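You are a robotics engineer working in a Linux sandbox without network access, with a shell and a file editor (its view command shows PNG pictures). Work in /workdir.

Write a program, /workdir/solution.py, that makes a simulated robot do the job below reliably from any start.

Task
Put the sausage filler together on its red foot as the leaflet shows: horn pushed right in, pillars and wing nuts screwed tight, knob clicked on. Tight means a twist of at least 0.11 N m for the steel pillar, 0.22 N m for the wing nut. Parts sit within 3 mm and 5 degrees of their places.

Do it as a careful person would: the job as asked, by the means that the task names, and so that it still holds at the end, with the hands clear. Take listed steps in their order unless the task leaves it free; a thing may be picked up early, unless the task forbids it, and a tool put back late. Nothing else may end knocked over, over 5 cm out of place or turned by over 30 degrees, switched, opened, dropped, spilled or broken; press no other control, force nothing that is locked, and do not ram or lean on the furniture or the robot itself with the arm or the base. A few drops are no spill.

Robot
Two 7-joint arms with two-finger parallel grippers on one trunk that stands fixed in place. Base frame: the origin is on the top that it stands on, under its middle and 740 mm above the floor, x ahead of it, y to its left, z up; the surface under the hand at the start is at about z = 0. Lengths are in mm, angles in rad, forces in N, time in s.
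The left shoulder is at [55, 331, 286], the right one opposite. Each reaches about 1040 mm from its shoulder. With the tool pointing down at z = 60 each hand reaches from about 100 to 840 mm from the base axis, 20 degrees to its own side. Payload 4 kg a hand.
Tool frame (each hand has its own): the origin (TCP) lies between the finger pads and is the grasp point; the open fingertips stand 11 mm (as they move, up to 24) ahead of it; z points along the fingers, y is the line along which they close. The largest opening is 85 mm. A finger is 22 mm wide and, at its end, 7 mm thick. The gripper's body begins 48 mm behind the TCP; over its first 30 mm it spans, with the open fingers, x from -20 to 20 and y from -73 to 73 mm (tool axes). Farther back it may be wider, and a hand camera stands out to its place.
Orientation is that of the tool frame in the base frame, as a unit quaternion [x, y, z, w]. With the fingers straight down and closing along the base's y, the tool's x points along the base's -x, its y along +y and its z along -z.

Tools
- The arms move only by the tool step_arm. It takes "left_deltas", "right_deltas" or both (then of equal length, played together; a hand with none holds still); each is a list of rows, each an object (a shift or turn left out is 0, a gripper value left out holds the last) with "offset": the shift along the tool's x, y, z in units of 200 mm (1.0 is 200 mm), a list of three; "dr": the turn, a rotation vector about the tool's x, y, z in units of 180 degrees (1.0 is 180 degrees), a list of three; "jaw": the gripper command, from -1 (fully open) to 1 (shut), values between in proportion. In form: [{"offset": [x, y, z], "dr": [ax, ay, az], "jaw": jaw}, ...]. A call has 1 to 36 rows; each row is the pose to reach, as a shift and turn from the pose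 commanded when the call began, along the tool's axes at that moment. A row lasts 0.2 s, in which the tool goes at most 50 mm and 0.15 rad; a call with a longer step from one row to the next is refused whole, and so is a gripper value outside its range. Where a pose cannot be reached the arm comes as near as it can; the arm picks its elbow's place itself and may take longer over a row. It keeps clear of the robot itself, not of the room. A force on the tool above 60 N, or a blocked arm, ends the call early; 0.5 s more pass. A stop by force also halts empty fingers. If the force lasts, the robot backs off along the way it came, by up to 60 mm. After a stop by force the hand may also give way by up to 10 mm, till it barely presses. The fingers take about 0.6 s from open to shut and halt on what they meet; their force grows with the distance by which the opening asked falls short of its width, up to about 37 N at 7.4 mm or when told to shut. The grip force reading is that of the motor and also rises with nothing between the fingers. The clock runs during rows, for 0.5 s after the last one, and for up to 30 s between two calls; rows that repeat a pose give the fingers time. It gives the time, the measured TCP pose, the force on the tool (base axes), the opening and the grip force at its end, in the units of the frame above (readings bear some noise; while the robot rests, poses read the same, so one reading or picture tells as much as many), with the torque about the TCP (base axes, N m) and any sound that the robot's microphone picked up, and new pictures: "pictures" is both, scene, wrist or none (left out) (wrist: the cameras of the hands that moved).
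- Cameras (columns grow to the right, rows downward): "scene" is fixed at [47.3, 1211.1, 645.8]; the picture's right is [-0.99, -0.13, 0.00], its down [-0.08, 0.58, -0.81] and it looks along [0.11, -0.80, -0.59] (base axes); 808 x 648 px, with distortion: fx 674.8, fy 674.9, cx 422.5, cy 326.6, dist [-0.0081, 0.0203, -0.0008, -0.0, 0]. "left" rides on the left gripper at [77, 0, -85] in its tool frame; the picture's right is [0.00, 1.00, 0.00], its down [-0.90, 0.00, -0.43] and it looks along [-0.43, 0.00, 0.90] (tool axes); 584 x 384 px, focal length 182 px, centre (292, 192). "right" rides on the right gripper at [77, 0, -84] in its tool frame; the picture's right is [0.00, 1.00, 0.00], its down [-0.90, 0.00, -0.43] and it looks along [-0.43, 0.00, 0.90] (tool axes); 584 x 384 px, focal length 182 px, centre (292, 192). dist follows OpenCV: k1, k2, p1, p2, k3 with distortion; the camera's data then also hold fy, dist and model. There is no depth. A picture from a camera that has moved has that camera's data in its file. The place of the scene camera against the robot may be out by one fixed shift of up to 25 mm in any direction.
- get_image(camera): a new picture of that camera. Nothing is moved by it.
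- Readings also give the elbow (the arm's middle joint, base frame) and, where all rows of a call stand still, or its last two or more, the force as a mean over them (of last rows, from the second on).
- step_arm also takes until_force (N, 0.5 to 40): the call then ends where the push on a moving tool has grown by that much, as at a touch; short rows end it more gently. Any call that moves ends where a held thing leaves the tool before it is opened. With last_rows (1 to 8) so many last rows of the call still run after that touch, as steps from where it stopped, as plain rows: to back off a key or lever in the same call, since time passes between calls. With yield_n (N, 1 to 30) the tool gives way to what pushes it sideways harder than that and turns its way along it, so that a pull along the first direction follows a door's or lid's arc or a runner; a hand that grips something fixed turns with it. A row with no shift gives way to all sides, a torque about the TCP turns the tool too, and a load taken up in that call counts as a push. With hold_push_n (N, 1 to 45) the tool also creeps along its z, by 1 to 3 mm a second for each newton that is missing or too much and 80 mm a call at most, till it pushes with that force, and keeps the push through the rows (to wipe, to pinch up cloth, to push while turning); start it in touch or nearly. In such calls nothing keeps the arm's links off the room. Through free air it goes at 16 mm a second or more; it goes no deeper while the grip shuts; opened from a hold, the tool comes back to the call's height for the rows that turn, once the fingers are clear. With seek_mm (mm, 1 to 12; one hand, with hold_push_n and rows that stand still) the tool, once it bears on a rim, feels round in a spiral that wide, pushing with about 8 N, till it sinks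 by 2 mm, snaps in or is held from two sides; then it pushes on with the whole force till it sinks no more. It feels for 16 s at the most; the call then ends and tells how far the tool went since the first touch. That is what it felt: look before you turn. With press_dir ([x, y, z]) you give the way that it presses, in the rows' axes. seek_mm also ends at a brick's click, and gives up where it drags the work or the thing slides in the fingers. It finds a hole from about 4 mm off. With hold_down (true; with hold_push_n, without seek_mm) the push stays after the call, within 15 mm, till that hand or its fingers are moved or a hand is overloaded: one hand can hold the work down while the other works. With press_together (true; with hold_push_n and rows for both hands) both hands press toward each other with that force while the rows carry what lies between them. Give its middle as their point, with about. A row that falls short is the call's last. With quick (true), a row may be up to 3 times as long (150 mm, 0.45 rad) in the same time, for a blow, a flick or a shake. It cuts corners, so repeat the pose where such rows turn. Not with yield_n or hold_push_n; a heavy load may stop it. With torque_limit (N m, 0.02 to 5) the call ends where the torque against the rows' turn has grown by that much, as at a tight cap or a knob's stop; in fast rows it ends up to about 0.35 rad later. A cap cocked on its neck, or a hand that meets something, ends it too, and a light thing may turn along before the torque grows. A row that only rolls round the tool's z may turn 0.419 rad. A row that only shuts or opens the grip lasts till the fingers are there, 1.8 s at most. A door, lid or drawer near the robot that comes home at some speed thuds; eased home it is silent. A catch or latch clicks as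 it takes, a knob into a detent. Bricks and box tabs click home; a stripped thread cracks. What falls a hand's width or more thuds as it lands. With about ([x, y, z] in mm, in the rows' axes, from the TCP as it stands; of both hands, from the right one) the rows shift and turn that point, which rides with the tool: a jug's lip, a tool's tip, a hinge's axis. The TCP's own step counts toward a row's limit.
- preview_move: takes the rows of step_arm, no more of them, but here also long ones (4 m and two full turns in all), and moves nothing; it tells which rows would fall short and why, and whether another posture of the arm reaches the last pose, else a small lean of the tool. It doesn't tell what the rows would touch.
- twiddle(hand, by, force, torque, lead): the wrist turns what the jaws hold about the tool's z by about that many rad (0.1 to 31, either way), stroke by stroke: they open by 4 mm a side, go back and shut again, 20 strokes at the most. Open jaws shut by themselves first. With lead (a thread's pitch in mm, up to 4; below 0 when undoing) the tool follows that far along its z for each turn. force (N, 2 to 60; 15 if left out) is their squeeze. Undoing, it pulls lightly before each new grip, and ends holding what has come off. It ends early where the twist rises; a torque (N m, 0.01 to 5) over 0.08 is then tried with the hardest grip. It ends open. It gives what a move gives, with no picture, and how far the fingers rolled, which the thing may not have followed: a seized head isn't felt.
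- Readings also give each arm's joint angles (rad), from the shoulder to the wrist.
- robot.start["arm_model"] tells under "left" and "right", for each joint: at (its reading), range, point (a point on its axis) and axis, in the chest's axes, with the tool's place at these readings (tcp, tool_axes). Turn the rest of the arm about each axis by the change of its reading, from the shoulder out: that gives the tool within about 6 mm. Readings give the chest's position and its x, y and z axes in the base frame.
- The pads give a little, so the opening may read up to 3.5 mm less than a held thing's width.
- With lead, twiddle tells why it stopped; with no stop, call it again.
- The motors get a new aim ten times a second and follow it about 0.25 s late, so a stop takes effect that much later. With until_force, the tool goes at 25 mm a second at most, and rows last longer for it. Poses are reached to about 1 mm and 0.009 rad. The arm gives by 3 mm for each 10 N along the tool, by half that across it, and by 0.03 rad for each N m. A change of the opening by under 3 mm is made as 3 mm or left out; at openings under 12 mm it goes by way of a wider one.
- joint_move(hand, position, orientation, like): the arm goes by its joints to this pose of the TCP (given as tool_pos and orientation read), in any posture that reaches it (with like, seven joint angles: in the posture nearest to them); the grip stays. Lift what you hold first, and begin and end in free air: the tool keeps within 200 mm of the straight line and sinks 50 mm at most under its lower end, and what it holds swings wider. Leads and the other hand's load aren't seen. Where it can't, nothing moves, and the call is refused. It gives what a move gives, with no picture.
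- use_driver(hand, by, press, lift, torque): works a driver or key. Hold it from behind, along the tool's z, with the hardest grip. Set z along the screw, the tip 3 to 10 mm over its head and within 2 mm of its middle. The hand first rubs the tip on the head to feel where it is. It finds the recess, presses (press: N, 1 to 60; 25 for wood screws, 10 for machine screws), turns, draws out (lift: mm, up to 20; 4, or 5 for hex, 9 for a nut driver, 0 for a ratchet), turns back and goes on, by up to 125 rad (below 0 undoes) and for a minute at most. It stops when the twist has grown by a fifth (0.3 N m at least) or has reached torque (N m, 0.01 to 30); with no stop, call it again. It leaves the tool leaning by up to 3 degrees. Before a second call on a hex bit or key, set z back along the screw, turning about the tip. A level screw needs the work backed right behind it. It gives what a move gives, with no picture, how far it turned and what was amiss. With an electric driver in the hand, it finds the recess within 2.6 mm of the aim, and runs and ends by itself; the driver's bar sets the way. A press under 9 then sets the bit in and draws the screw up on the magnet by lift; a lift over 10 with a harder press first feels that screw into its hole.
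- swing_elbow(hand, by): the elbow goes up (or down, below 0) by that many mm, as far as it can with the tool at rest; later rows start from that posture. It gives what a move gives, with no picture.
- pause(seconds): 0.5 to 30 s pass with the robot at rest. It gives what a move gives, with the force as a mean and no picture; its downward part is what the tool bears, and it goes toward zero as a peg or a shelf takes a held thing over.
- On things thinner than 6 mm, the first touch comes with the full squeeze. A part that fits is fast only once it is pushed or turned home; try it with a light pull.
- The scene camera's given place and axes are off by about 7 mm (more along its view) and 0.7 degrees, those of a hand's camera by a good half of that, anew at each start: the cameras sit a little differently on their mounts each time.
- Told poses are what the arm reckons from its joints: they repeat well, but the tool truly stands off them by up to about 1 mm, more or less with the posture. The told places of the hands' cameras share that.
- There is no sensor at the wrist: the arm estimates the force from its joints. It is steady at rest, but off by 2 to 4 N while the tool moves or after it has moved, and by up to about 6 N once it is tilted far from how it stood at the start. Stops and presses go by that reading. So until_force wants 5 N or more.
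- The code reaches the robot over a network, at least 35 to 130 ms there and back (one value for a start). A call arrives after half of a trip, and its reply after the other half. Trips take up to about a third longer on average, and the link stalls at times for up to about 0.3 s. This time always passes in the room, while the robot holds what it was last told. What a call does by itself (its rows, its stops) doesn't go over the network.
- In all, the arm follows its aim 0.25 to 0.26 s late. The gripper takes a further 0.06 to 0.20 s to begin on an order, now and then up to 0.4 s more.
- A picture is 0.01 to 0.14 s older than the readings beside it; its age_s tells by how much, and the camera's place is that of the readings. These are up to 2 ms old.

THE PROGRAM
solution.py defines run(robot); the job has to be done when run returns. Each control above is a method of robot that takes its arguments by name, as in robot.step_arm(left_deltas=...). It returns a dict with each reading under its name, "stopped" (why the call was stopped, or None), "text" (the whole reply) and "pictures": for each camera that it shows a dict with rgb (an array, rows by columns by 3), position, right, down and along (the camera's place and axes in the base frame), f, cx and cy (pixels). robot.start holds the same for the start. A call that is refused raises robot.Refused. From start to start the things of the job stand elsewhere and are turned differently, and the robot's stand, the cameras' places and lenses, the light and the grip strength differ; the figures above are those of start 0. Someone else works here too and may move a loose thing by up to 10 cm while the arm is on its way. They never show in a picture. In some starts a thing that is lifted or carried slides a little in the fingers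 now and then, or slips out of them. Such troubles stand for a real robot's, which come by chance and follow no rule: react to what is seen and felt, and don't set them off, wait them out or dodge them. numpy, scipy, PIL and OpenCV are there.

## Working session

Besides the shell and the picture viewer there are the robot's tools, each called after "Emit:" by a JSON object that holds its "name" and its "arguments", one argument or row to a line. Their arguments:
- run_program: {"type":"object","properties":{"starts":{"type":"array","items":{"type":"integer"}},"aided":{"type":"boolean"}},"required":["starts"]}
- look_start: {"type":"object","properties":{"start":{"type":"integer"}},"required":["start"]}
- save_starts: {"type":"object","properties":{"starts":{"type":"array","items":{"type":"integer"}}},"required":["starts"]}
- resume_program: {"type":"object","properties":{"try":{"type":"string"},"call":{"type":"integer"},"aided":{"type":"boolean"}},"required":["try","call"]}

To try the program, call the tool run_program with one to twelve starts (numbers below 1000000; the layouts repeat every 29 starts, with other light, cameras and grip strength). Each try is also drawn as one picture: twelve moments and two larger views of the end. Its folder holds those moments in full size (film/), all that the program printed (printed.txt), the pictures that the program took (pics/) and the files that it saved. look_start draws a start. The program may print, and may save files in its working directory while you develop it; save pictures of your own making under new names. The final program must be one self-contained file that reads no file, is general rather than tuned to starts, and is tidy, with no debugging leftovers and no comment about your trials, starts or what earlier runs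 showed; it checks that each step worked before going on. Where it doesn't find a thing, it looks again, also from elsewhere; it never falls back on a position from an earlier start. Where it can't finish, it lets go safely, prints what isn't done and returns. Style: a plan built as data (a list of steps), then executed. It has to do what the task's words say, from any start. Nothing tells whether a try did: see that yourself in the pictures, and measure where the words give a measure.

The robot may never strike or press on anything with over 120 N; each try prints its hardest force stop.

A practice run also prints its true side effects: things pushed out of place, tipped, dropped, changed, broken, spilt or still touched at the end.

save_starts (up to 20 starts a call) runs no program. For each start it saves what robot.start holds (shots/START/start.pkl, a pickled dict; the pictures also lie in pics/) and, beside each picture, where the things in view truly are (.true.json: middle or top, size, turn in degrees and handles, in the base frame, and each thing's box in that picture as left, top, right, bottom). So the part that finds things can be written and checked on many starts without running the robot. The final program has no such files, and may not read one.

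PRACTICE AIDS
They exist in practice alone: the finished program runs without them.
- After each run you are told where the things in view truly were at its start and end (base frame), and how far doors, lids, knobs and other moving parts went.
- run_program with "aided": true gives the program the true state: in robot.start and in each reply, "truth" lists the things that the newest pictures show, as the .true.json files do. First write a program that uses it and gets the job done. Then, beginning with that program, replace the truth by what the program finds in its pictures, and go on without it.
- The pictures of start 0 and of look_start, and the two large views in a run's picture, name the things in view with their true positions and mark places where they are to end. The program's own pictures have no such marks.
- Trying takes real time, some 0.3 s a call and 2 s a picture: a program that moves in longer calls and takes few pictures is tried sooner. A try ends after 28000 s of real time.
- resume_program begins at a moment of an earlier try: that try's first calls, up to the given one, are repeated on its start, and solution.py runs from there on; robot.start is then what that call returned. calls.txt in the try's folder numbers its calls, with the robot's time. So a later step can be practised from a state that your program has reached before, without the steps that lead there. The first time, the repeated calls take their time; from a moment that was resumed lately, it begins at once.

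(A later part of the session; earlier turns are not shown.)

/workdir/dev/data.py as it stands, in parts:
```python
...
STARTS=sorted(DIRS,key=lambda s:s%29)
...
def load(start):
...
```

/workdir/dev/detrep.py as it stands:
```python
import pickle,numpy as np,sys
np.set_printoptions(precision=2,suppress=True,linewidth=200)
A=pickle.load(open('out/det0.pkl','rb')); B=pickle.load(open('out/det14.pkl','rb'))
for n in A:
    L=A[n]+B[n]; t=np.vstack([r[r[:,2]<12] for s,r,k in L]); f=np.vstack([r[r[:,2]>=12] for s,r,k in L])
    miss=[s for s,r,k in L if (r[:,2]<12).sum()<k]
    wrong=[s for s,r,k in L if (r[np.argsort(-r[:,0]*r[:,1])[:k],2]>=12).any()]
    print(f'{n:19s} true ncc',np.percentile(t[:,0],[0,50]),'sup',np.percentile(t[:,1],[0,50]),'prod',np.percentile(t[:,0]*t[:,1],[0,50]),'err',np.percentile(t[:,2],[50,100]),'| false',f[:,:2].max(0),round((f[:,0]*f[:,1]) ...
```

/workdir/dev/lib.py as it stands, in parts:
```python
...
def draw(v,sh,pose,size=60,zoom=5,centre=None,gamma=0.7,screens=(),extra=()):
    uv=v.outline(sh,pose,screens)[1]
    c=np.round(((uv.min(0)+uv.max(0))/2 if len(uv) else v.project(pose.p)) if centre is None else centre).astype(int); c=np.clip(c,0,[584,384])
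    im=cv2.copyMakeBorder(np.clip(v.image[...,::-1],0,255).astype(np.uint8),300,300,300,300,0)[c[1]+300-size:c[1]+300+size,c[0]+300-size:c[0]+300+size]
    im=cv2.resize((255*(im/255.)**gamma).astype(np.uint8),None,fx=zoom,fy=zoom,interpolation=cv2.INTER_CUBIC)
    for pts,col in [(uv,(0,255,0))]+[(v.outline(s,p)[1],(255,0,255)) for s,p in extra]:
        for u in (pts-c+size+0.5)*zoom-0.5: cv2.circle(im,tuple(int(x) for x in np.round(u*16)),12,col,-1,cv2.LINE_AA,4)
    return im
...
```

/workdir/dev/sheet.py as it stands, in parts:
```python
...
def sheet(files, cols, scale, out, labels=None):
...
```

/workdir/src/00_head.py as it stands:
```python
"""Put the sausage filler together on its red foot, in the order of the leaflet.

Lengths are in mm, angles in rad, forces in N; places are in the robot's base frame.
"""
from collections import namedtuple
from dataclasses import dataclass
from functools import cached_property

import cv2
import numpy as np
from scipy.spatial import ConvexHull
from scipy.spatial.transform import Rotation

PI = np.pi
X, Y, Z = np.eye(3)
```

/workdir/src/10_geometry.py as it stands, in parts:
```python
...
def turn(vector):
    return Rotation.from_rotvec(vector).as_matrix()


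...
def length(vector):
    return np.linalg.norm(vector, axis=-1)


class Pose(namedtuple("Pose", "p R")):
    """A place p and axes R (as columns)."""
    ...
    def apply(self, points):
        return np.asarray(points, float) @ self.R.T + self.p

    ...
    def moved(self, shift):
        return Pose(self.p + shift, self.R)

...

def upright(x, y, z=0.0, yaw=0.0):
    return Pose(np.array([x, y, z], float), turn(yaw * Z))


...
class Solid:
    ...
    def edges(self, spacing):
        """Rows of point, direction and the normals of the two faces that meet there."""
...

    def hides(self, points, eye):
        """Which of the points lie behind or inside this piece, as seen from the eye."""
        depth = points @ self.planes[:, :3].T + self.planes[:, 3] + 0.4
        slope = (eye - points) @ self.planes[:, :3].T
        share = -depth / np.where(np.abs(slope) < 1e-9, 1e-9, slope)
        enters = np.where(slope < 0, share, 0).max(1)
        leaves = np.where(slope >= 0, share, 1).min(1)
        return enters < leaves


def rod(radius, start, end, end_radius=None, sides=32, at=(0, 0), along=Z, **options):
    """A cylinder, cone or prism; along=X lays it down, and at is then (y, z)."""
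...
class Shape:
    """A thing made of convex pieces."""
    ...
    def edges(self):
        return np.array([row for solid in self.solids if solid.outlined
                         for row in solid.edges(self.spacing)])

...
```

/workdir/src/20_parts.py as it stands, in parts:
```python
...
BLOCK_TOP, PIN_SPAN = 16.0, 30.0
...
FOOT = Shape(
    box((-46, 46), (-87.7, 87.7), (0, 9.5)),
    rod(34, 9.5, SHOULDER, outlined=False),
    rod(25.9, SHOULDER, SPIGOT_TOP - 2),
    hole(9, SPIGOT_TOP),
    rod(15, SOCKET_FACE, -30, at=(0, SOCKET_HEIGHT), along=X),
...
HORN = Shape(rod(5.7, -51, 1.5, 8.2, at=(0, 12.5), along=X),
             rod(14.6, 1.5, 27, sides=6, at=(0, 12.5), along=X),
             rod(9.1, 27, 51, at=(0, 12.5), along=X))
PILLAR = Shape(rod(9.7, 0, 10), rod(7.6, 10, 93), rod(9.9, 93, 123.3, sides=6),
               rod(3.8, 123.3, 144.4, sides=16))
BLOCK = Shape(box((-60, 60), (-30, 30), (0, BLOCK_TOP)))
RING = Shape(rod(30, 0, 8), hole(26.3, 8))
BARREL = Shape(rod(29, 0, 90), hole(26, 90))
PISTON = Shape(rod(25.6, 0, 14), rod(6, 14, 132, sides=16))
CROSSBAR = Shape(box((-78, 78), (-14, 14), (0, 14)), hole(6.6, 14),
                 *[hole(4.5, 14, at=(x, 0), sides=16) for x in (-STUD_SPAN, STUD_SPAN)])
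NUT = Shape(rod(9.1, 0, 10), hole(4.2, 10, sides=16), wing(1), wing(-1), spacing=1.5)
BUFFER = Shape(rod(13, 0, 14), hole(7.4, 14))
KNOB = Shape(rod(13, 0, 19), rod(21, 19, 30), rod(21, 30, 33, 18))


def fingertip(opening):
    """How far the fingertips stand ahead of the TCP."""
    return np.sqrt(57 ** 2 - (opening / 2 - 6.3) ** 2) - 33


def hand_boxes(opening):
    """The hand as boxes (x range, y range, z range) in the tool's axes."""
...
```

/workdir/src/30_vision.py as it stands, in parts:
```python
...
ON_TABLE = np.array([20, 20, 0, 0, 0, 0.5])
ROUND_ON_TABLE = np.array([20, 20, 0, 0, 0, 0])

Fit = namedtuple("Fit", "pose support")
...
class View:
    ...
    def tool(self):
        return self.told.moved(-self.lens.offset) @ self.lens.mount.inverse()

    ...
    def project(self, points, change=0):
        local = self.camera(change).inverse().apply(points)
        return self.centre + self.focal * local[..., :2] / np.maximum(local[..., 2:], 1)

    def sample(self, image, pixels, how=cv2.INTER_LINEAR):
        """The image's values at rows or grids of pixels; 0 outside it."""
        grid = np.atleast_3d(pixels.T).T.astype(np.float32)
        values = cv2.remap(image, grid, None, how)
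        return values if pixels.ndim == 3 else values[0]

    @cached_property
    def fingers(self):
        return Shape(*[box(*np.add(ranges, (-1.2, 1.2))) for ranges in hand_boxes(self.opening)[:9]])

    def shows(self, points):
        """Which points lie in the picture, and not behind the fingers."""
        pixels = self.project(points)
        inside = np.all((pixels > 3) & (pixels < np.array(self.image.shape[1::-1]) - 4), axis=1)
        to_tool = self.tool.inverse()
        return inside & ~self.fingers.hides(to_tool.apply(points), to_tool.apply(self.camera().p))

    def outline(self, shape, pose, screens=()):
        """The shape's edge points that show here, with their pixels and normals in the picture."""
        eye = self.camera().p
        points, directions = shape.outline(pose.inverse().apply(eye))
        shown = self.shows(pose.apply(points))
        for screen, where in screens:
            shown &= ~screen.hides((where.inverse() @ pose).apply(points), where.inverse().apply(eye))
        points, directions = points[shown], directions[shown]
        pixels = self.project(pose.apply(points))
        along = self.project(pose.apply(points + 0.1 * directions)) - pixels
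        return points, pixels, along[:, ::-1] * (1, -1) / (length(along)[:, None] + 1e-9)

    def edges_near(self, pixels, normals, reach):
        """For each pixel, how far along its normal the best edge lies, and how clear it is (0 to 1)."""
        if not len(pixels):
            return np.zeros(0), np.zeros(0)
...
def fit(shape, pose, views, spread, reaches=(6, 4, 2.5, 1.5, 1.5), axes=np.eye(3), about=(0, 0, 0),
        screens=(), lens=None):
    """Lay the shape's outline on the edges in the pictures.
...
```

View /workdir/dev/out/a.png

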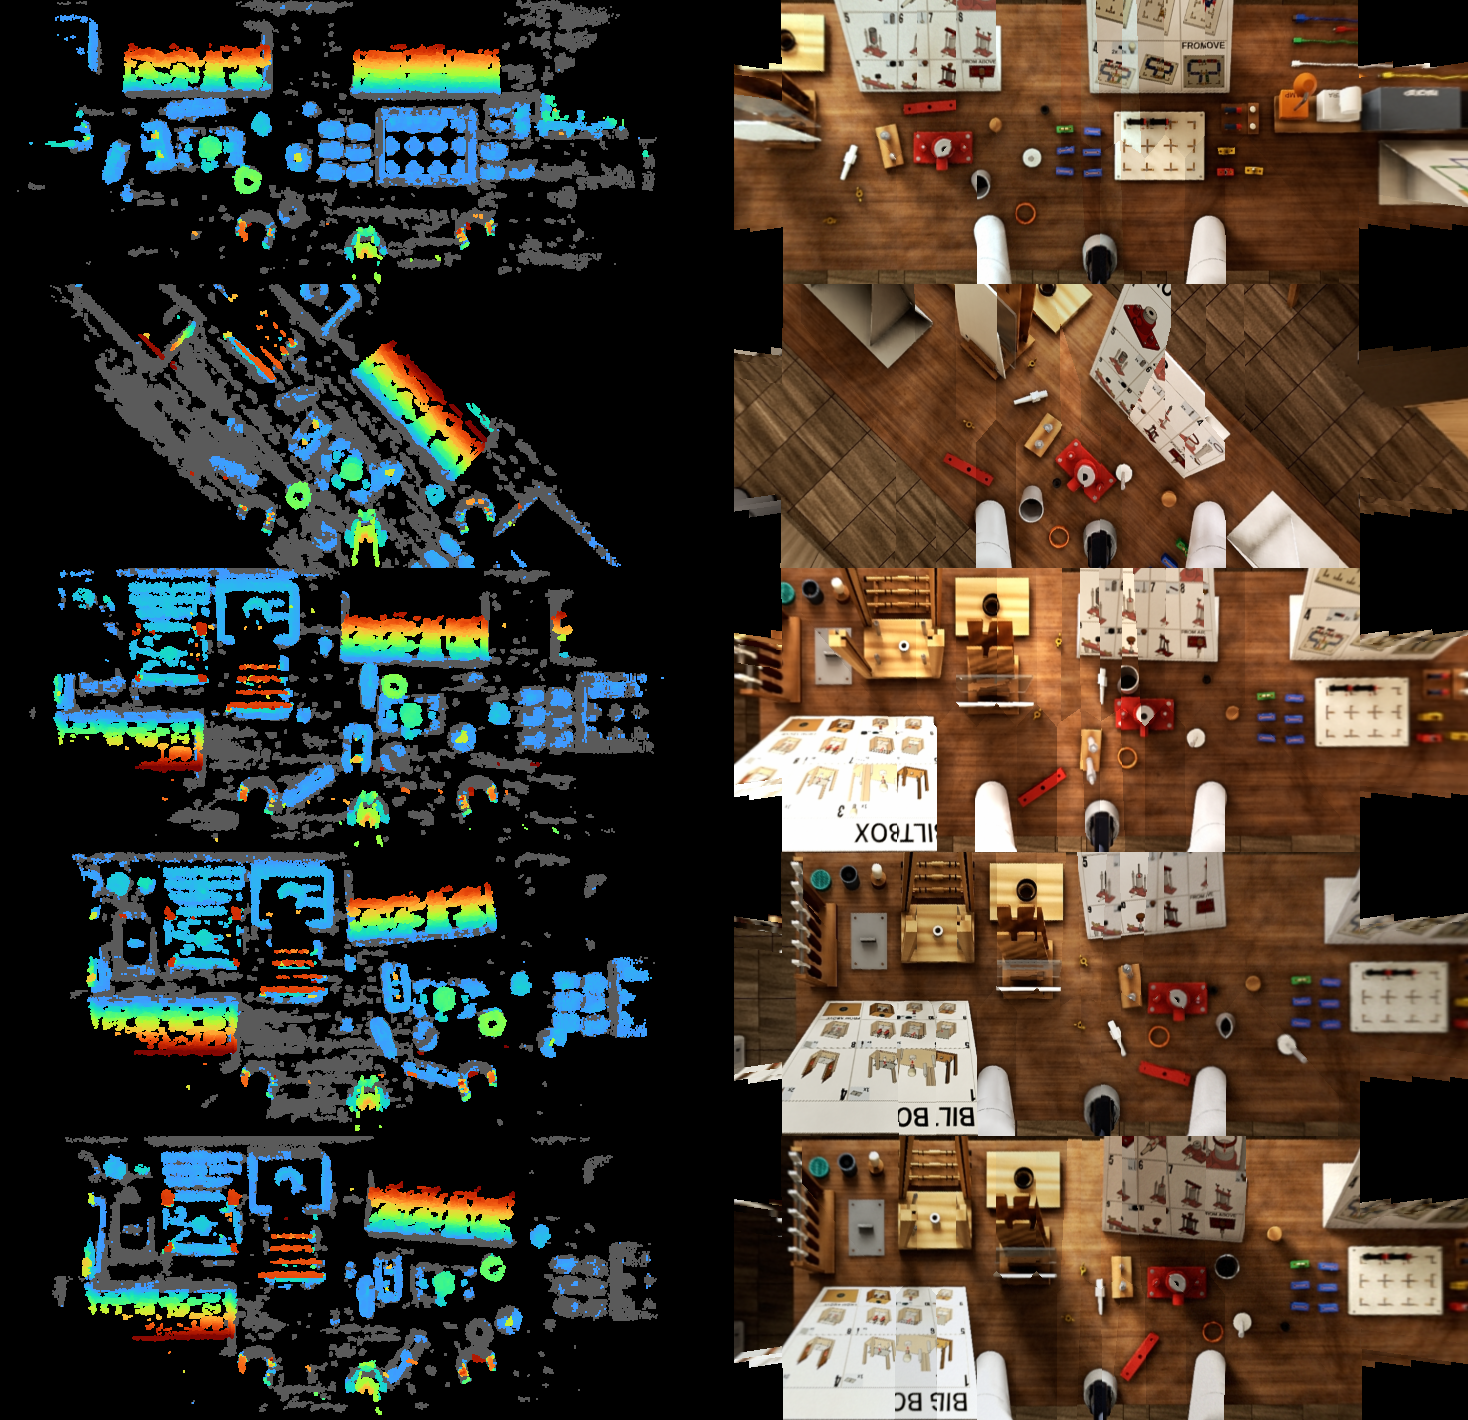

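```bash
cd /workdir
python3 - <<'E'
s=open('/workdir/src/10_geometry.py').read()
s=s.replace('''    def hides(self, points, eye):
        return np.any([solid.hides(points, eye) for solid in self.solids if solid.opaque], axis=0)
''','''    @cached_property
    def corners(self):
        return np.vstack([solid.corners for solid in self.solids])

    @cached_property
    def middle(self):
        return (self.corners.min(0) + self.corners.max(0)) / 2

    def holds(self, point, margin):
        return any((solid.planes @ np.append(point, 1)).max() < margin for solid in self.solids)

    def hides(self, points, eye):
        return np.any([solid.hides(points, eye) for solid in self.solids if solid.opaque], axis=0)
''')
s=s.replace('''def upright(x, y''','''def spun(pose, count):
    """The pose in so many positions round its own z."""
    return [pose @ upright(0, 0, 0, 2 * PI * k / count) for k in range(count)]


def upright(x, y''')
s=s.rstrip('\n')+'''


def paint(image, pixels, value):
    """Fill the convex hull of the pixels."""
    cv2.fillConvexPoly(image, cv2.convexHull(pixels.round().astype(np.int32)), float(value))


def grow(image, radius):
    size = 2 * round(radius) + 1
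    return cv2.dilate(image, cv2.getStructuringElement(cv2.MORPH_ELLIPSE, (size, size)))
'''
open('/workdir/src/10_geometry.py','w').write(s)

s=open('/workdir/src/20_parts.py').read()
a=s.index('def fingertip')
hand=s[a:]
s=s[:a].rstrip('\n')+'''

ROUND = 24

# A way to lie: the turn from upright, the height at which the outline shows best, what it stands on.
Rest = namedtuple("Rest", "tilt level floor", defaults=[0.0])

# A way to grip: the point between the pads, how far the fingertips pass it, the width there, the
# opening before and the one asked for, the turn from closing along y, and whether it serves to fit.
Pinch = namedtuple("Pinch", "point bite width opening squeeze yaw fits", defaults=[0.0, 0.0, True])


@dataclass(frozen=True, eq=False)
class Kind:
    """A kind of thing. Its tint is how it stands out from the table: lighter, redder, yellower."""

    name: str
    shape: Shape
    tint: tuple
    symmetry: int
    rests: tuple
    pinches: tuple = ()

    def resting(self, rest):
        """Its pose when it lies that way with its middle over the origin."""
        R = turn(rest.tilt)
        lowest = (self.shape.corners @ R[2]).min()
        return Pose(np.r_[-(R @ self.shape.middle)[:2], rest.floor - lowest], R)

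    def is_round(self, pose):
        return self.symmetry == ROUND and abs(pose.R[2, 2]) > 0.99


RED, WHITE, STEEL, WOOD = (0, 0.94, -0.29), (0.65, -0.5, -0.6), (0.3, -0.4, -0.5), (0.3, -0.14, 0)
UP, OVER = 0 * Y, PI / 2 * Y

KINDS = {kind.name: kind for kind in [
    Kind("foot", FOOT, RED, 1, (Rest(UP, 16),)),
    Kind("block", BLOCK, WOOD, 2, (Rest(UP, 16),)),
    Kind("horn", HORN, WHITE, 1, (Rest(UP, 12),), (Pinch((13, 0, 12.5), 10, 28.9, 52),)),
    Kind("pillar", PILLAR, STEEL, 6, (Rest(UP, 120), Rest(UP, 136, BLOCK_TOP), Rest(OVER, 10)),
         (Pinch((0, 0, 108), 24, 17.5, 40),)),
    Kind("ring", RING, (0.2, 0.3, 0.35), ROUND, (Rest(UP, 6),), (Pinch((0, 28.2, 4), 0.5, 5.3, 24),)),
    Kind("barrel", BARREL, (0, -0.4, -0.5), ROUND, (Rest(UP, 88), Rest(OVER, 30)),
         (Pinch((0, 0, 72), 8, 57.3, 78),)),
    Kind("piston", PISTON, WHITE, ROUND, (Rest(UP, 12), Rest(1.735 * Y, 20)),
         (Pinch((0, 0, 116), 20, 12, 40),)),
    Kind("crossbar", CROSSBAR, RED, 2, (Rest(UP, 12),), (Pinch((0, 0, 7), 5, 28.1, 50),)),
    Kind("nut", NUT, (0, -0.1, 0.5), 2, (Rest(UP, 12), Rest(PI / 2 * X, 10), Rest(2.18 * X, 10)),
         (Pinch((0, 0, 15), 4, 3.9, 30), Pinch((0, 0, 6), 4, 18.2, 40, fits=False),
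          Pinch((0, 0, 14), 6, 37.6, 58, yaw=PI / 2, fits=False))),
    Kind("buffer", BUFFER, (-0.6, -0.08, -0.26), ROUND, (Rest(UP, 12), Rest(OVER, 13)),
         (Pinch((0, 0, 7), 5, 24.8, 46, squeeze=24),)),
    Kind("knob", KNOB, WOOD, ROUND, (Rest(UP, 28), Rest(PI * Y, 14), Rest(1.17 * Y, 20)),
         (Pinch((0, 0, 24.5), 7.5, 42.1, 62),))]}


@dataclass(eq=False)
class Part:
    """A thing on the table, where it was last seen."""

    kind: Kind
    pose: Pose = None
    fitted: bool = False

    @property
    def middle(self):
        return self.pose.apply(self.kind.shape.middle)
'''
s=s.replace("KNOB = Shape(rod(13, 0, 19), rod(21, 19, 30), rod(21, 30, 33, 18))","KNOB = Shape(rod(13, 0, 19), rod(21, 19, 30), rod(21, 30, 33, 18))")
open('/workdir/src/20_parts.py','w').write(s)
open('/workdir/src/25_hand.py','w').write('''# ------------------------------------------------------------------ the hand

'''+hand.rstrip('\n')+'''


@cache
def hand_points(opening):
    """Points all over those faces of the hand that can come to lie underneath."""
    points = []
    for ranges in hand_boxes(opening):
        xs, ys, zs = [np.linspace(low, high, int((high - low) / 8) + 2) for low, high in ranges]
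        points += [*product(xs, ys, zs[-1:]), *product(xs[[0, -1]], ys, zs)]
    return np.array(points)
''')

s=open('/workdir/src/00_head.py').read()
s=s.replace('from functools import cached_property','from functools import cache, cached_property\nfrom itertools import product').replace('import ConvexHull','import ConvexHull, Delaunay, KDTree')
open('/workdir/src/00_head.py','w').write(s)

s=open('/workdir/src/30_vision.py').read()
s=s.replace('''    def shows(self, points):''','''    @cached_property
    def clear(self):
        """1 where the picture shows the room, 0 on the hand and along the border."""
        mask = np.pad(np.ones(np.subtract(self.image.shape[:2], 2), np.float32), 1)
        for solid in self.fingers.solids:
            paint(mask, self.project(self.tool.apply(np.maximum(solid.corners, (-99, -99, -92)))), 0)
        return mask

    @cached_property
    def tints(self):
        """Lightness, redness and yellowness as logarithms, so that the light only adds to them."""
        return np.log(self.image + 8) @ np.float32([[1 / 6, 1 / 6, 1 / 6], [1, -1, 0], [0, 1, -1]]).T

    def from_level(self, z):
        """The homography from the level plane at this height into the picture."""
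        camera = self.camera()
        return np.c_[self.focal * X, self.focal * Y, [*self.centre, 1]] @ camera.R.T @ np.c_[X, Y, z * Z - camera.p]

    def shows(self, points):''')
s=s.replace("ROUND_ON_TABLE = np.array([20, 20, 0, 0, 0, 0])\n","")
open('/workdir/src/30_vision.py','w').write(s)
E
cat > src/35_search.py <<'E'
# ------------------------------------------------------------------ finding things

PIXEL = 2.0
TALLEST = 290.0

Sighting = namedtuple("Sighting", "rating kind pose")


def lay_on_table(kind, pose, views, reaches, screens=()):
    """Fit a thing that lies on the table, in the pictures that were taken nearest to it."""
    nearest = sorted(views, key=lambda view: length(view.camera().apply(100 * Z) - pose.p))[:5]
    spread = ON_TABLE * (1, 1, 1, 1, 1, not kind.is_round(pose))
    return fit(kind.shape, pose, nearest, spread, reaches, about=kind.shape.middle, screens=screens)


def silhouette(shape, pose, half):
    """The shape as seen from straight above, in a square of 2 half + 1 pixels."""
    image = np.zeros((4 * (2 * half + 1),) * 2, np.float32)
    for solid in shape.solids:
        if solid.opaque or pose.R[2, 2] > 0.9:
            paint(image, 4 * (pose.apply(solid.corners)[:, :2] / PIXEL + half) + 1.5, solid.opaque)
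    return cv2.GaussianBlur(cv2.resize(image, None, fx=0.25, fy=0.25, interpolation=cv2.INTER_AREA), (0, 0), 0.8)


class Overview:
    """The table round a point as seen from above, merged from several pictures."""

    def __init__(self, views, centre, reach):
        self.views, self.centre, self.reach = views, centre * (1, 1, 0), reach
        self.steps = np.arange(-reach - 80, reach + 80, PIXEL)
        self.picture = cache(self.picture)

    def picture(self, level):
        """The tints, sharp at this height."""
        xs, ys = np.meshgrid(self.centre[0] + self.steps, self.centre[1] + self.steps)
        to_table = np.c_[PIXEL * X, PIXEL * Y, [xs[0, 0], ys[0, 0], 1]]
        total, weights = 0, 1e-6
        for view in self.views:
            x, y, z = view.camera().p
            tints, clear = [cv2.warpPerspective(image, view.from_level(level) @ to_table, xs.shape,
                                                flags=cv2.INTER_LINEAR | cv2.WARP_INVERSE_MAP)
                            for image in (view.tints, view.clear)]
            steepness = 1 / (1 + np.float32(((xs - x) ** 2 + (ys - y) ** 2) / (z - level) ** 2))
            weight = (clear * steepness ** 6)[..., None]
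            total, weights = total + weight * tints, weights + weight
        return total / weights

    def likeness(self, kind, pose, level):
        """For each pixel, how well the colours round it agree with the thing's silhouette and tint."""
        picture, tint = self.picture(level), np.float32(kind.tint)
        stencil = silhouette(kind.shape, pose, int(length(pose.apply(kind.shape.corners)[:, :2]).max() / PIXEL) + 7)
        window = grow(np.float32(stencil > 0.3), 4)
        window /= window.sum()
        stencil -= (stencil * window).sum()
        strength = np.sqrt((window * stencil ** 2).sum()) * length(tint)
        variance = cv2.filter2D((picture ** 2).sum(2), -1, window) - (cv2.filter2D(picture, -1, window) ** 2).sum(2)
        agreement = cv2.filter2D(picture @ tint, -1, window * stencil / strength)
        return agreement / np.sqrt(np.maximum(variance, 0) + (0.4 * strength) ** 2)

    def sightings(self, kind, rests, count=4):
        """The likeliest places of such a thing, rated by its colours and its edges."""
        within = np.hypot(*np.meshgrid(self.steps, self.steps)) <= self.reach
        for rest in rests:
            lying = kind.resting(rest)
            period = 2 * PI / (kind.symmetry if lying.R[2, 2] > 0.99 else 1)
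            step = min(0.3, 8 / length(lying.apply(kind.shape.corners)[:, :2]).max())
            poses = [upright(0, 0, 0, yaw) @ lying for yaw in np.arange(0, period, step)]
            scores = np.array([self.likeness(kind, pose, rest.level) for pose in poses[:1 if kind.is_round(lying) else None]])
            best = scores.max(0)
            peaks = zip(*np.nonzero((best == grow(best, 7)) & (best > 0.1) & within))
            for row, column in sorted(peaks, key=lambda peak: -best[peak])[:count]:
                pose = poses[scores[:, row, column].argmax()].moved(self.centre + [*self.steps[[column, row]], 0])
                laid = lay_on_table(kind, pose, self.views, (3, 2, 1.5))
                yield Sighting(best[row, column] * laid.support, kind, laid.pose)


def relief(view, neighbours):
    """Points of the room that this picture and its neighbours agree on."""
    def detail(of):
        fine = (of.tints - cv2.GaussianBlur(of.tints, (0, 0), 2.5)) * np.float32([2, 0.7, 0.7])
        return fine * (1 - grow(1 - of.clear, 4))[..., None]

    def mean(image):
        return cv2.blur(cv2.transform(image, np.ones((1, 3), np.float32)), (7, 7))[::2, ::2]

    left, width, height = 60, 464, 288
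    from_crop = np.c_[X, Y, [left, 0, 1]]
    own, others = detail(view)[:height, left:left + width], [detail(other) for other in neighbours]
    eye, energy = view.camera().p, mean(own ** 2) + 0.002
    parallax = view.focal * max(length(other.camera().p - eye) for other in neighbours)
    levels = eye[2] - parallax / np.arange(parallax / (eye[2] + 25), parallax / max(eye[2] - TALLEST, 110))
    scores = []
    for z in levels:
        to_level = np.linalg.inv(view.from_level(z)) @ from_crop
        warped = [cv2.warpPerspective(image, other.from_level(z) @ to_level, (width, height),
                                      flags=cv2.INTER_LINEAR | cv2.WARP_INVERSE_MAP)
                  for image, other in zip(others, neighbours)]
        scores.append(np.min([2 * mean(own * image) / (energy + mean(image ** 2)) for image in warped], axis=0))
    scores, numbers = np.array(scores), np.arange(len(levels))
    best, level = scores.max(0), scores.argmax(0)
    rival = np.where(np.abs(numbers[:, None, None] - level) > 3, scores, 0).max(0)
    rows, columns = np.nonzero((best > 0.7) & (rival < best - 0.2) & (level > 0) & (level < numbers[-1]))
    below, at, above = [scores[level[rows, columns] + k, rows, columns] for k in (-1, 0, 1)]
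    z = np.interp(level[rows, columns] + 0.5 * (below - above) / (below - 2 * at + above - 1e-9), numbers, levels)
    rays = np.c_[(2 * np.c_[columns + left / 2, rows] - view.centre) / view.focal, np.ones(len(z))] @ view.camera().R.T
    return eye + rays * ((z - eye[2]) / rays[:, 2])[:, None]
E
cat > src/50_room.py <<'E'
# ------------------------------------------------------------------ the room

CELL = 2.0
MAP_CORNER, MAP_SIZE = np.array([-300.0, -1300.0]), (650, 1300)
BARE = -100.0


class Room:
    """How high things stand over the table, cell by cell."""

    def __init__(self, heights=None):
        self.heights = np.full(MAP_SIZE, BARE, np.float32) if heights is None else heights
        self.grown = cache(lambda margin: grow(self.heights, margin / CELL))

    @staticmethod
    def cells(points):
        return tuple(np.clip(((points[..., :2] - MAP_CORNER) / CELL + 0.5).astype(int), 0, np.subtract(MAP_SIZE, 1)).T)

    def with_points(self, points):
        """With those of the points that stand clearly above the table and are not stray ones."""
        points = points[points[:, 2] > 14]
        points = points[KDTree(points).query_ball_point(points, 8, return_length=True) >= 8]
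        heights = self.heights.copy()
        np.maximum.at(heights, self.cells(points), points[:, 2])
        return Room(grow(heights, 1))

    def with_things(self, things):
        pieces = [pose.apply(solid.corners) for shape, pose in things for solid in shape.solids]
        layer = Room().heights
        for corners in sorted(pieces, key=lambda corners: corners[:, 2].max()):
            paint(layer, (corners[:, 1::-1] - MAP_CORNER[::-1]) / CELL, corners[:, 2].max())
        return Room(np.maximum(self.heights, layer))

    def without(self, things):
        """Without what was seen of these things."""
        theirs = Room().with_things(things).grown(20)
        return Room(np.where(self.heights < theirs + 40, np.float32(BARE), self.heights))

    def overlap(self, points, margin):
        """How far the points would have to rise to pass over all that stands within the margin."""
        return (self.grown(margin)[self.cells(points)] - points[:, 2]).max()
E
cat > dev/det2.py <<'E'
from data import *
import time,collections
NAME={'orange seal ring':'ring','steel barrel':'barrel','white piston':'piston','red crossbar':'crossbar','rubber buffer':'buffer','white filling horn':'horn','steel pillar':'pillar','wing nut':'nut','wooden push knob':'knob','pillar block':'block'}
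if __name__=='__main__':
    res=collections.defaultdict(list)
    for s in STARTS[int(sys.argv[1]):int(sys.argv[2])]:
        t0=time.time(); V,T=load(s); vs=V['left']+V['right']; T=[t for t in T if t['name'] in NAME]; c=np.mean([t['centre'] for t in T],0)
        # stand-in for the calibration: true places of a few parts
        for side in V:
            for t in T:
                if NAME[t['name']] in ('crossbar','block'):
                    k=KINDS[NAME[t['name']]]; p=upright(*t['centre'][:2],0,np.radians(t['yaw'])); n=[v for v in V[side] if abs(v.camera().p[1]-p.p[1])<200]
                    if len(n)>2: fit(k.shape,p,n,np.array([.3,.3,0,0,0,.01]),(5,4,3,2,1.5),lens=n[0].lens)
        top=Overview([v for v in vs if abs(v.camera().p[1]-c[1])<600],c,430)
        for name,kind in KINDS.items():
            tr=[np.array(t['centre']) for t in T if NAME[t['name']]==name]; rows=[]
            for g in top.sightings(kind,[r for r in kind.rests if not r.tilt.any()]):
                m=g.pose.apply(kind.shape.middle); e=min([length(m-t) for t in tr]) if tr else (0 if not rows else 99)
                own=min(length((m-t['centre'])[:2]) for t in T)
                sup=lay_on_table(kind,g.pose,vs,()).support
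                if e<10 or own>25: rows.append((g.rating/sup,sup,e*1.2,*m[:2]))
            res[name].append((s,np.array(rows).reshape(-1,5),max(1,len(tr))))
        print(s,round(time.time()-t0,1),end='; ',flush=True)
    pickle.dump(dict(res),open(f'out/det{sys.argv[1]}.pkl','wb'))
E
cd dev; export OMP_NUM_THREADS=1; (python3 det2.py 0 14 & python3 det2.py 14 28; wait); echo; python3 detrep.py
```

```text
43 24.9; 29 26.4; 30 20.3; 44 22.5; 45 23.6; 31 25.2; 46 22.9; 32 23.1; 47 19.8; 33 21.1; 48 20.3; 34 20.5; 49 20.9; 64 21.1; 50 22.9; 36 25.1; 51 21.2; 37 19.7; 52 21.7; 38 22.9; 53 21.5; 39 20.0; 54 19.7; 40 20.3; 55 18.7; 41 18.2; 56 22.0; 42 21.0; 
foot                true ncc [0.43 0.51] sup [0.46 0.72] prod [0.23 0.35] err [0. 0.] | false [0.37 0.2 ] 0.07 miss [] wrong []
block               true ncc [0.63 0.69] sup [0.67 0.75] prod [0.43 0.51] err [6.   6.02] | false [0.59 0.44] 0.26 miss [42] wrong [42]
horn                true ncc [0.71 0.82] sup [0.33 0.61] prod [0.24 0.49] err [1.13 3.7 ] | false [0.7  0.43] 0.29 miss [] wrong []
pillar              true ncc [0.69 0.82] sup [0.31 0.51] prod [0.22 0.42] err [1.02 8.92] | false [0.69 0.34] 0.21 miss [] wrong []
ring                true ncc [0.18 0.3 ] sup [0.51 0.73] prod [0.14 0.22] err [1.04 6.8 ] | false [0.14 0.27] 0.03 miss [42] wrong [42]
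barrel              true ncc [0.25 0.32] sup [0.5 0.7] prod [0.15 0.22] err [ 0.99 11.89] | false [0.25 0.33] 0.06 miss [] wrong []
piston              true ncc [0.66 0.81] sup [0.4  0.58] prod [0.31 0.47] err [1.3  5.42] | false [0.63 0.36] 0.21 miss [42] wrong [42]
crossbar            true ncc [0.57 0.68] sup [0.52 0.69] prod [0.39 0.47] err [1.14 3.45] | false [0.5  0.48] 0.22 miss [] wrong []
nut                 true ncc [0.36 0.57] sup [0.33 0.59] prod [0.2  0.33] err [1.6  8.97] | false [0.42 0.38] 0.12 miss [50, 55] wrong [50, 55]
buffer              true ncc [0.47 0.53] sup [0.39 0.66] prod [0.21 0.34] err [1.11 7.6 ] | false [0.44 0.37] 0.15 miss [42, 48] wrong [42, 48]
knob                true ncc [0.64 0.78] sup [0.53 0.63] prod [0.38 0.5 ] err [1.71 7.23] | false [0.55 0.26] 0.14 miss [42] wrong [42]
```

```bash
cd /workdir/dev; cat > t.py <<'E'
from det2 import *
A=pickle.load(open('out/det0.pkl','rb')); B=pickle.load(open('out/det14.pkl','rb'))
for n,ss in (('nut',(50,55)),('buffer',(42,48)),('ring',(42,))):
    for s,r,k in A[n]+B[n]:
        if s in ss: print(n,s,r)
V,T=load(48); vs=V['right']; top=Overview(vs,np.array([334,-337,0.]),60)
im=top.picture(12); im=np.clip((im-np.median(im,(0,1)))*[200,200,200]+128,0,255).astype(np.uint8)
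k=KINDS['buffer']; L=top.likeness(k,k.resting(k.rests[0]),12); print(L[68:74,68:74])
for g in top.sightings(k,k.rests): print(g.rating,g.pose.p,g.pose.R[2,2])
sheet([cv2.resize(im,(600,600))]+[draw(v,BUFFER,upright(334,-337)) for v in vs[4:6]],3,1,'out/a.png')
E
python3 t.py
```

```text
nut 50 [[   0.41    0.67    1.33  418.29  258.4 ]
 [   0.33    0.16  585.26  330.99 -221.71]
 [   0.32    0.38  190.24  374.01  410.01]]
nut 55 [[  0.41   0.71   1.44 229.21 480.5 ]
 [  0.37   0.27 161.49 428.72 560.36]
 [  0.36   0.31 582.44 526.73  26.73]]
buffer 42 [[   0.34    0.29  402.68  557.88 -107.49]
 [   0.33    0.22  376.12  -64.37   -3.86]]
buffer 48 [[  0.34   0.25 448.16 573.47 -50.41]
 [  0.33   0.23 561.53  -8.64 -18.3 ]
 [  0.31   0.22 589.47  -7.3   16.29]]
ring 42 [[   0.13    0.13  173.44  195.47 -474.93]
 [   0.12    0.27   53.    303.12 -427.  ]
 [   0.12    0.18   78.53  276.59 -440.94]]
[[0.24 0.27 0.27 0.26 0.24 0.21]
 [0.25 0.28 0.29 0.28 0.25 0.21]
 [0.27 0.3  0.31 0.3  0.26 0.23]
 [0.28 0.31 0.32 0.31 0.28 0.24]
 [0.27 0.3  0.31 0.3  0.28 0.24]
 [0.24 0.27 0.28 0.27 0.25 0.22]]
0.14718330422181525 [ 335.32 -338.21    0.  ] 1.0
0.18776947091499507 [ 337.27 -347.23   13.  ] 2.2204460492503128e-16
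```

View /workdir/dev/out/a.png

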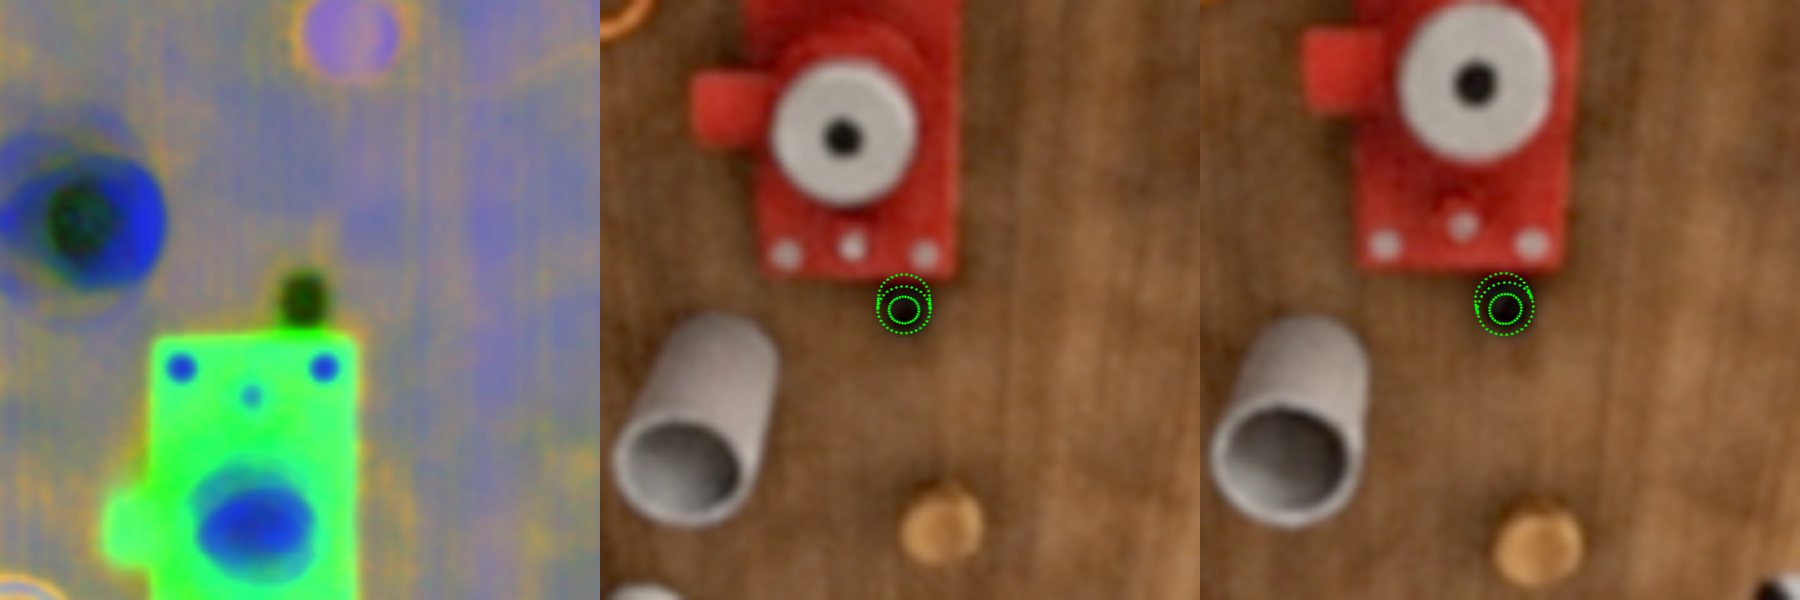

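```bash
cd /workdir; python3 - <<'E'
s=open('/workdir/src/35_search.py').read()
s=s.replace('''        if solid.opaque or pose.R[2, 2] > 0.9:
            paint(image, 4 * (pose.apply(solid.corners)[:, :2] / PIXEL + half) + 1.5, solid.opaque)
''','''        corners = pose.apply(solid.corners)
        shows_table = not solid.opaque and np.ptp(corners[:, 0]) > 2 * corners[:, 2].max()
        paint(image, 4 * (corners[:, :2] / PIXEL + half) + 1.5, not shows_table)
''').replace('count=4','count=6')
open('/workdir/src/35_search.py','w').write(s)
s=open('/workdir/dev/det2.py').read()
s=s.replace("if len(n)>2: fit(k.shape,p,n,np.array([.3,.3,0,0,0,.01]),(5,4,3,2,1.5),lens=n[0].lens)","if len(n)>3: fit(k.shape,p,n,np.array([.3,.3,0,0,0,.01]),(3,3,2,1.5),lens=n[0].lens)").replace("NAME[t['name']] in ('crossbar','block')","NAME[t['name']] in ('crossbar','piston','ring')").replace("e<10 or own>25","e<14 or own>25").replace("e*1.2","e*12/14")
open('/workdir/dev/det2.py','w').write(s)
E
sed -i 's/2 \* corners\[:, 2\].max()/3 * corners[:, 2].max()/' src/35_search.py
cd dev; export OMP_NUM_THREADS=1; (python3 det2.py 0 14 & python3 det2.py 14 28; wait) >/dev/null; python3 detrep.py
```

```text
foot                true ncc [0.39 0.47] sup [0.62 0.74] prod [0.26 0.34] err [0. 0.] | false [0.4  0.31] 0.09 miss [] wrong []
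block               true ncc [0.64 0.69] sup [0.51 0.73] prod [0.35 0.49] err [4.36 4.6 ] | false [0.59 0.44] 0.26 miss [] wrong []
horn                true ncc [0.76 0.81] sup [0.37 0.62] prod [0.3 0.5] err [0.7  2.96] | false [0.69 0.43] 0.29 miss [] wrong []
pillar              true ncc [0.7  0.82] sup [0.26 0.51] prod [0.21 0.42] err [0.65 2.63] | false [0.66 0.4 ] 0.21 miss [] wrong []
ring                true ncc [0.18 0.29] sup [0.42 0.74] prod [0.12 0.22] err [0.59 4.07] | false [0.14 0.27] 0.03 miss [] wrong []
barrel              true ncc [0.36 0.41] sup [0.61 0.72] prod [0.23 0.33] err [0.64 1.55] | false [0.63 0.44] 0.26 miss [29, 31, 64, 36, 37, 39, 41, 44, 45, 47, 48, 50, 51, 53] wrong [29, 31, 64, 36, 37, 39, 41, 44, 45, 47, 48, 50, 51, 53]
piston              true ncc [0.66 0.8 ] sup [0.47 0.61] prod [0.36 0.48] err [0.43 1.36] | false [0.61 0.36] 0.21 miss [] wrong []
crossbar            true ncc [0.64 0.75] sup [0.6  0.72] prod [0.44 0.53] err [0.09 0.69] | false [0.5  0.49] 0.23 miss [] wrong []
nut                 true ncc [0.34 0.59] sup [0.3  0.55] prod [0.12 0.33] err [ 1.13 11.17] | false [0.9  0.37] 0.14 miss [] wrong []
buffer              true ncc [0.47 0.8 ] sup [0.45 0.66] prod [0.21 0.53] err [0.64 3.46] | false [0.55 0.39] 0.19 miss [] wrong []
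knob                true ncc [0.63 0.78] sup [0.56 0.64] prod [0.37 0.51] err [1.17 3.38] | false [0.55 0.37] 0.18 miss [] wrong []
```

```bash
cd /workdir; python3 - <<'E'
s=open('/workdir/src/35_search.py').read()
a=s.index('def silhouette'); b=s.index('class Overview')
s=s[:a]+'''def sketch(kind, pose):
    """The thing's tints as seen from straight above; deep holes are dark, shallow ones show the table."""
    half = int(length(pose.apply(kind.shape.corners)[:, :2]).max() / PIXEL) + 7
    image = np.zeros((4 * (2 * half + 1), 4 * (2 * half + 1), 3), np.float32)
    for solid in kind.shape.solids:
        corners = pose.apply(solid.corners)
        deep = np.ptp(corners[:, 0]) < 3 * corners[:, 2].max()
        paint(image, 4 * (corners[:, :2] / PIXEL + half) + 1.5, kind.tint if solid.opaque else np.multiply(DARK, deep))
    return cv2.GaussianBlur(cv2.resize(image, None, fx=0.25, fy=0.25, interpolation=cv2.INTER_AREA), (0, 0), 0.8)


'''+s[b:]
a=s.index('    def likeness'); b=s.index('    def sightings')
s=s[:a]+'''    def likeness(self, stencil, level):
        """For each pixel, how well the tints round it agree with the stencil."""
        picture = self.picture(level)
        window = grow(np.float32(length(stencil) > 0.3 * length(stencil).max()), 4)
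        window /= window.sum()
        stencil = stencil - np.tensordot(window, stencil)
        strength = np.sqrt((window * length(stencil) ** 2).sum())
        variance = cv2.filter2D((picture ** 2).sum(2), -1, window) - (cv2.filter2D(picture, -1, window) ** 2).sum(2)
        agreement = sum(cv2.filter2D(picture[..., k], -1, window * stencil[..., k] / strength) for k in range(3))
        return agreement / np.sqrt(np.maximum(variance, 0) + (0.4 * strength) ** 2)

'''+s[b:]
s=s.replace('''            period = 2 * PI / (kind.symmetry if lying.R[2, 2] > 0.99 else 1)
            step = min(0.3, 8 / length(lying.apply(kind.shape.corners)[:, :2]).max())
''','''            period = 2 * PI / (kind.symmetry if abs(lying.R[2, 2]) > 0.99 else 1)
            step = period if kind.is_round(lying) else min(0.3, 9 / length(lying.apply(kind.shape.corners)[:, :2]).max())
''').replace("self.likeness(kind, pose, rest.level) for pose in poses[:1 if kind.is_round(lying) else None]]","self.likeness(sketch(kind, pose), rest.level) for pose in poses]")
open('/workdir/src/35_search.py','w').write(s)
s=open('/workdir/src/10_geometry.py').read()
s=s.replace("float(value))","np.atleast_1d(value).astype(float).tolist())")
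open('/workdir/src/10_geometry.py','w').write(s)
s=open('/workdir/src/20_parts.py').read()
s=s.replace("RED, WHITE, STEEL, WOOD = (0, 0.94, -0.29), (0.65, -0.5, -0.6), (0.3, -0.4, -0.5), (0.3, -0.14, 0)\n","RED, ORANGE, BRASS, WOOD = (0, 0.94, -0.29), (0.2, 0.3, 0.35), (0, -0.1, 0.5), (0.3, -0.14, 0)\nWHITE, STEEL, DARK = (0.65, -0.5, -0.6), (0.3, -0.4, -0.5), (-0.6, -0.15, -0.3)\n")
s=s.replace('RING, (0.2, 0.3, 0.35)','RING, ORANGE').replace('BARREL, (0, -0.4, -0.5)','BARREL, STEEL').replace('NUT, (0, -0.1, 0.5)','NUT, BRASS').replace('BUFFER, (-0.6, -0.08, -0.26)','BUFFER, DARK')
open('/workdir/src/20_parts.py','w').write(s)
E
cd dev; export OMP_NUM_THREADS=1; (python3 det2.py 0 14 & python3 det2.py 14 28; wait) |cut -c1-100; python3 detrep.py
```

```text
29 21.6; 43 22.6; 44 21.5; 30 22.5; 45 23.5; 31 23.6; 32 22.8; 46 25.7; 33 23.6; 47 25.1; 34 23.6; 4
foot                true ncc [0.42 0.5 ] sup [0.62 0.74] prod [0.28 0.37] err [0. 0.] | false [0.36 0.25] 0.07 miss [] wrong []
block               true ncc [0.63 0.69] sup [0.51 0.73] prod [0.35 0.5 ] err [4.36 4.6 ] | false [0.59 0.44] 0.26 miss [] wrong []
horn                true ncc [0.77 0.83] sup [0.32 0.62] prod [0.25 0.51] err [0.7  3.75] | false [0.69 0.43] 0.29 miss [] wrong []
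pillar              true ncc [0.7  0.82] sup [0.26 0.51] prod [0.21 0.42] err [0.65 2.63] | false [0.66 0.4 ] 0.21 miss [] wrong []
ring                true ncc [0.18 0.3 ] sup [0.42 0.74] prod [0.12 0.22] err [0.61 4.07] | false [0.14 0.27] 0.03 miss [] wrong []
barrel              true ncc [0.38 0.69] sup [0.55 0.71] prod [0.25 0.47] err [0.64 1.55] | false [0.49 0.32] 0.12 miss [] wrong []
piston              true ncc [0.66 0.8 ] sup [0.47 0.61] prod [0.36 0.48] err [0.43 1.36] | false [0.61 0.36] 0.21 miss [] wrong []
crossbar            true ncc [0.58 0.67] sup [0.6  0.72] prod [0.4  0.48] err [0.09 0.7 ] | false [0.48 0.49] 0.22 miss [] wrong []
nut                 true ncc [0.29 0.41] sup [0.35 0.58] prod [0.13 0.24] err [1.   6.68] | false [0.38 0.37] 0.12 miss [53] wrong [53]
buffer              true ncc [0.51 0.83] sup [0.46 0.66] prod [0.23 0.54] err [0.64 3.46] | false [0.52 0.39] 0.18 miss [] wrong []
knob                true ncc [0.63 0.78] sup [0.56 0.64] prod [0.37 0.51] err [1.17 3.38] | false [0.55 0.37] 0.18 miss [] wrong []
```

```bash
cd /workdir; grep -h "heard" runs/0[12]*/spy.txt | cut -c1-330 | head -8; echo; cut -c1-260 runs/021_*/spy.txt | tail -22; echo; grep -h twiddle runs/027*/spy.txt | cut -c1-600 | tail -3
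```

```text
20 235.5 twiddle {'hand': 'left', 'by': 28, 'force': 20, 'torque': 0.16, 'lead': 1.25} p=[262.5, 82.4, 143.8] F=[-0.8, -0.1, 2.0] T=[-0.02, -0.11, 0.0] w=0.0 g=35.2 q7=0.593 heard: thud | fingers rolled: 5.061 | strokes: 2 | stopped: the grip shut on nothing
19 34.2 step_arm {'left_deltas': 13} p=[335.9, 62.1, 289.4] F=[1.3, -1.8, 1.0] T=[0.21, 0.13, 0.01] w=0.0 g=31.9 q7=2.353 heard: thud | stopped in row 9 (left hand): the held thing left the tool; the commanded pose is now the measured one
20 941.8 step_arm {'left_deltas': 1} p=[311.8, 69.5, 232.1] F=[-0.1, -0.7, 0.7] T=[0.22, -0.21, -0.11] w=35.6 g=0.1 q7=2.433 heard: thud
41 969.0 step_arm {'right_deltas': 8, 'hold_push_n': 15} p=[309.5, 71.0, 231.4] F=[-3.3, -1.8, 14.3] T=[-0.34, 0.23, 0.1] w=42.1 g=34.7 q7=1.567 heard: snap
48 979.9 step_arm {'right_deltas': 2} p=[310.8, 71.2, 231.4] F=[-0.5, -1.5, 7.4] T=[0.17, -0.02, 0.07] w=42.1 g=36.8 q7=1.616 heard: snap

4 758.5 step_arm {'left_deltas': 16} p=[311.1, 132.1, 228.4] F=[0.2, 0.5, 1.5] T=[-0.08, -0.11, -0.05] w=40.0 g=0.0 q7=0.705 
5 759.2 step_arm {'left_deltas': 1} p=[310.8, 131.6, 208.5] F=[3.3, 1.9, 2.3] T=[-0.17, 0.41, -0.13] w=40.0 g=0.0 q7=0.665 
6 None get_image {'camera': 'left'}   taken
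   # TRUE [([173.0, 397.0, 11.0], 56.0, 0, [0.0, 21.0]), ([310.0, 132.0, 184.0], -95.0, 0, [174.0, 195.0])]
7 760.5 step_arm {'left_deltas': 1} p=[310.7, 131.6, 209.3] F=[2.8, 1.9, 3.7] T=[-0.32, 0.42, -0.2] w=3.9 g=33.6 q7=0.667 
8 None get_image {'camera': 'left'}   taken
   # TRUE [([173.0, 397.0, 11.0], 56.0, 0, [0.0, 21.0]), ([310.0, 132.0, 184.0], -95.0, 0, [174.0, 195.0])]
9 762.7 step_arm {'left_deltas': 8, 'hold_push_n': 8} p=[310.8, 131.4, 209.3] F=[2.0, 2.8, 7.6] T=[-0.3, 0.42, -0.2] w=3.9 g=33.4 q7=0.665 
10 None get_image {'camera': 'left'}   taken
   # TRUE [([173.0, 397.0, 11.0], 56.0, 0, [0.0, 21.0]), ([310.0, 132.0, 184.0], -95.0, 0, [173.0, 195.0])]
11 769.3 step_arm {'left_deltas': 30, 'hold_push_n': 8} p=[310.7, 132.5, 208.6] F=[-1.0, 3.1, 8.0] T=[-0.03, 0.01, -0.03] w=3.9 g=33.8 q7=2.944 
12 None get_image {'camera': 'left'}   taken
   # TRUE [([173.0, 397.0, 11.0], 56.0, 0, [0.0, 21.0]), ([310.0, 132.0, 183.0], 93.0, 0, [173.0, 194.0])]
13 777.5 step_arm {'left_deltas': 36, 'hold_push_n': 8} p=[311.2, 132.1, 209.5] F=[0.5, 3.4, 7.9] T=[-0.24, -0.01, -0.17] w=3.9 g=33.3 q7=-1.124 
14 None get_image {'camera': 'left'}   taken
   # TRUE [([173.0, 397.0, 11.0], 56.0, 0, [0.0, 21.0]), ([310.0, 132.0, 184.0], 19.0, 0, [174.0, 195.0])]
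15 785.7 step_arm {'left_deltas': 36, 'hold_push_n': 15} p=[310.6, 132.5, 208.1] F=[0.4, 1.5, 13.6] T=[0.02, 0.25, -0.15] w=3.9 g=33.9 q7=3.035 
16 None get_image {'camera': 'left'}   taken
   # TRUE [([173.0, 397.0, 11.0], 56.0, 0, [0.0, 21.0]), ([310.0, 132.0, 183.0], 93.0, 0, [173.0, 194.0])]
17 788.4 step_arm {'left_deltas': 7, 'until_force': 8} p=[310.7, 132.5, 208.2] F=[-0.1, 0.6, -0.7] T=[0.02, 0.22, -0.18] w=3.9 g=33.5 q7=2.901 
18 None get_image {'camera': 'left'}   taken
   # TRUE [([173.0, 397.0, 11.0], 56.0, 0, [0.0, 21.0]), ([310.0, 132.0, 183.0], 93.0, 0, [173.0, 194.0])]

7 177.7 twiddle {'hand': 'left', 'by': 1, 'force': 20, 'torque': 0.3, 'lead': 1.25} p=[310.8, 8.8, 137.3] F=[0.1, 1.6, 2.5] T=[-0.2, -0.17, -0.21] w=26.0 g=0.2 q7=0.878 fingers rolled: 0.017 | strokes: 2 | stopped: the twist at the wrist rose to the torque asked for
9 188.6 twiddle {'hand': 'left', 'by': 1, 'force': 20, 'torque': 0.4, 'lead': 1.25} p=[311.2, 9.1, 137.1] F=[1.9, 0.4, 1.1] T=[-0.13, 0.19, -0.07] w=26.0 g=0.1 q7=0.89 fingers rolled: 0.017 | strokes: 2 | stopped: the twist at the wrist rose to the torque asked for
11 195.6 twiddle {'hand': 'left', 'by': 1, 'force': 20, 'torque': 0.55, 'lead': 1.25} p=[311.3, 8.5, 137.1] F=[0.4, 0.0, 1.6] T=[0.01, -0.04, -0.12] w=26.0 g=0.0 q7=1.7 fingers rolled: 0.995 | strokes: 1
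```

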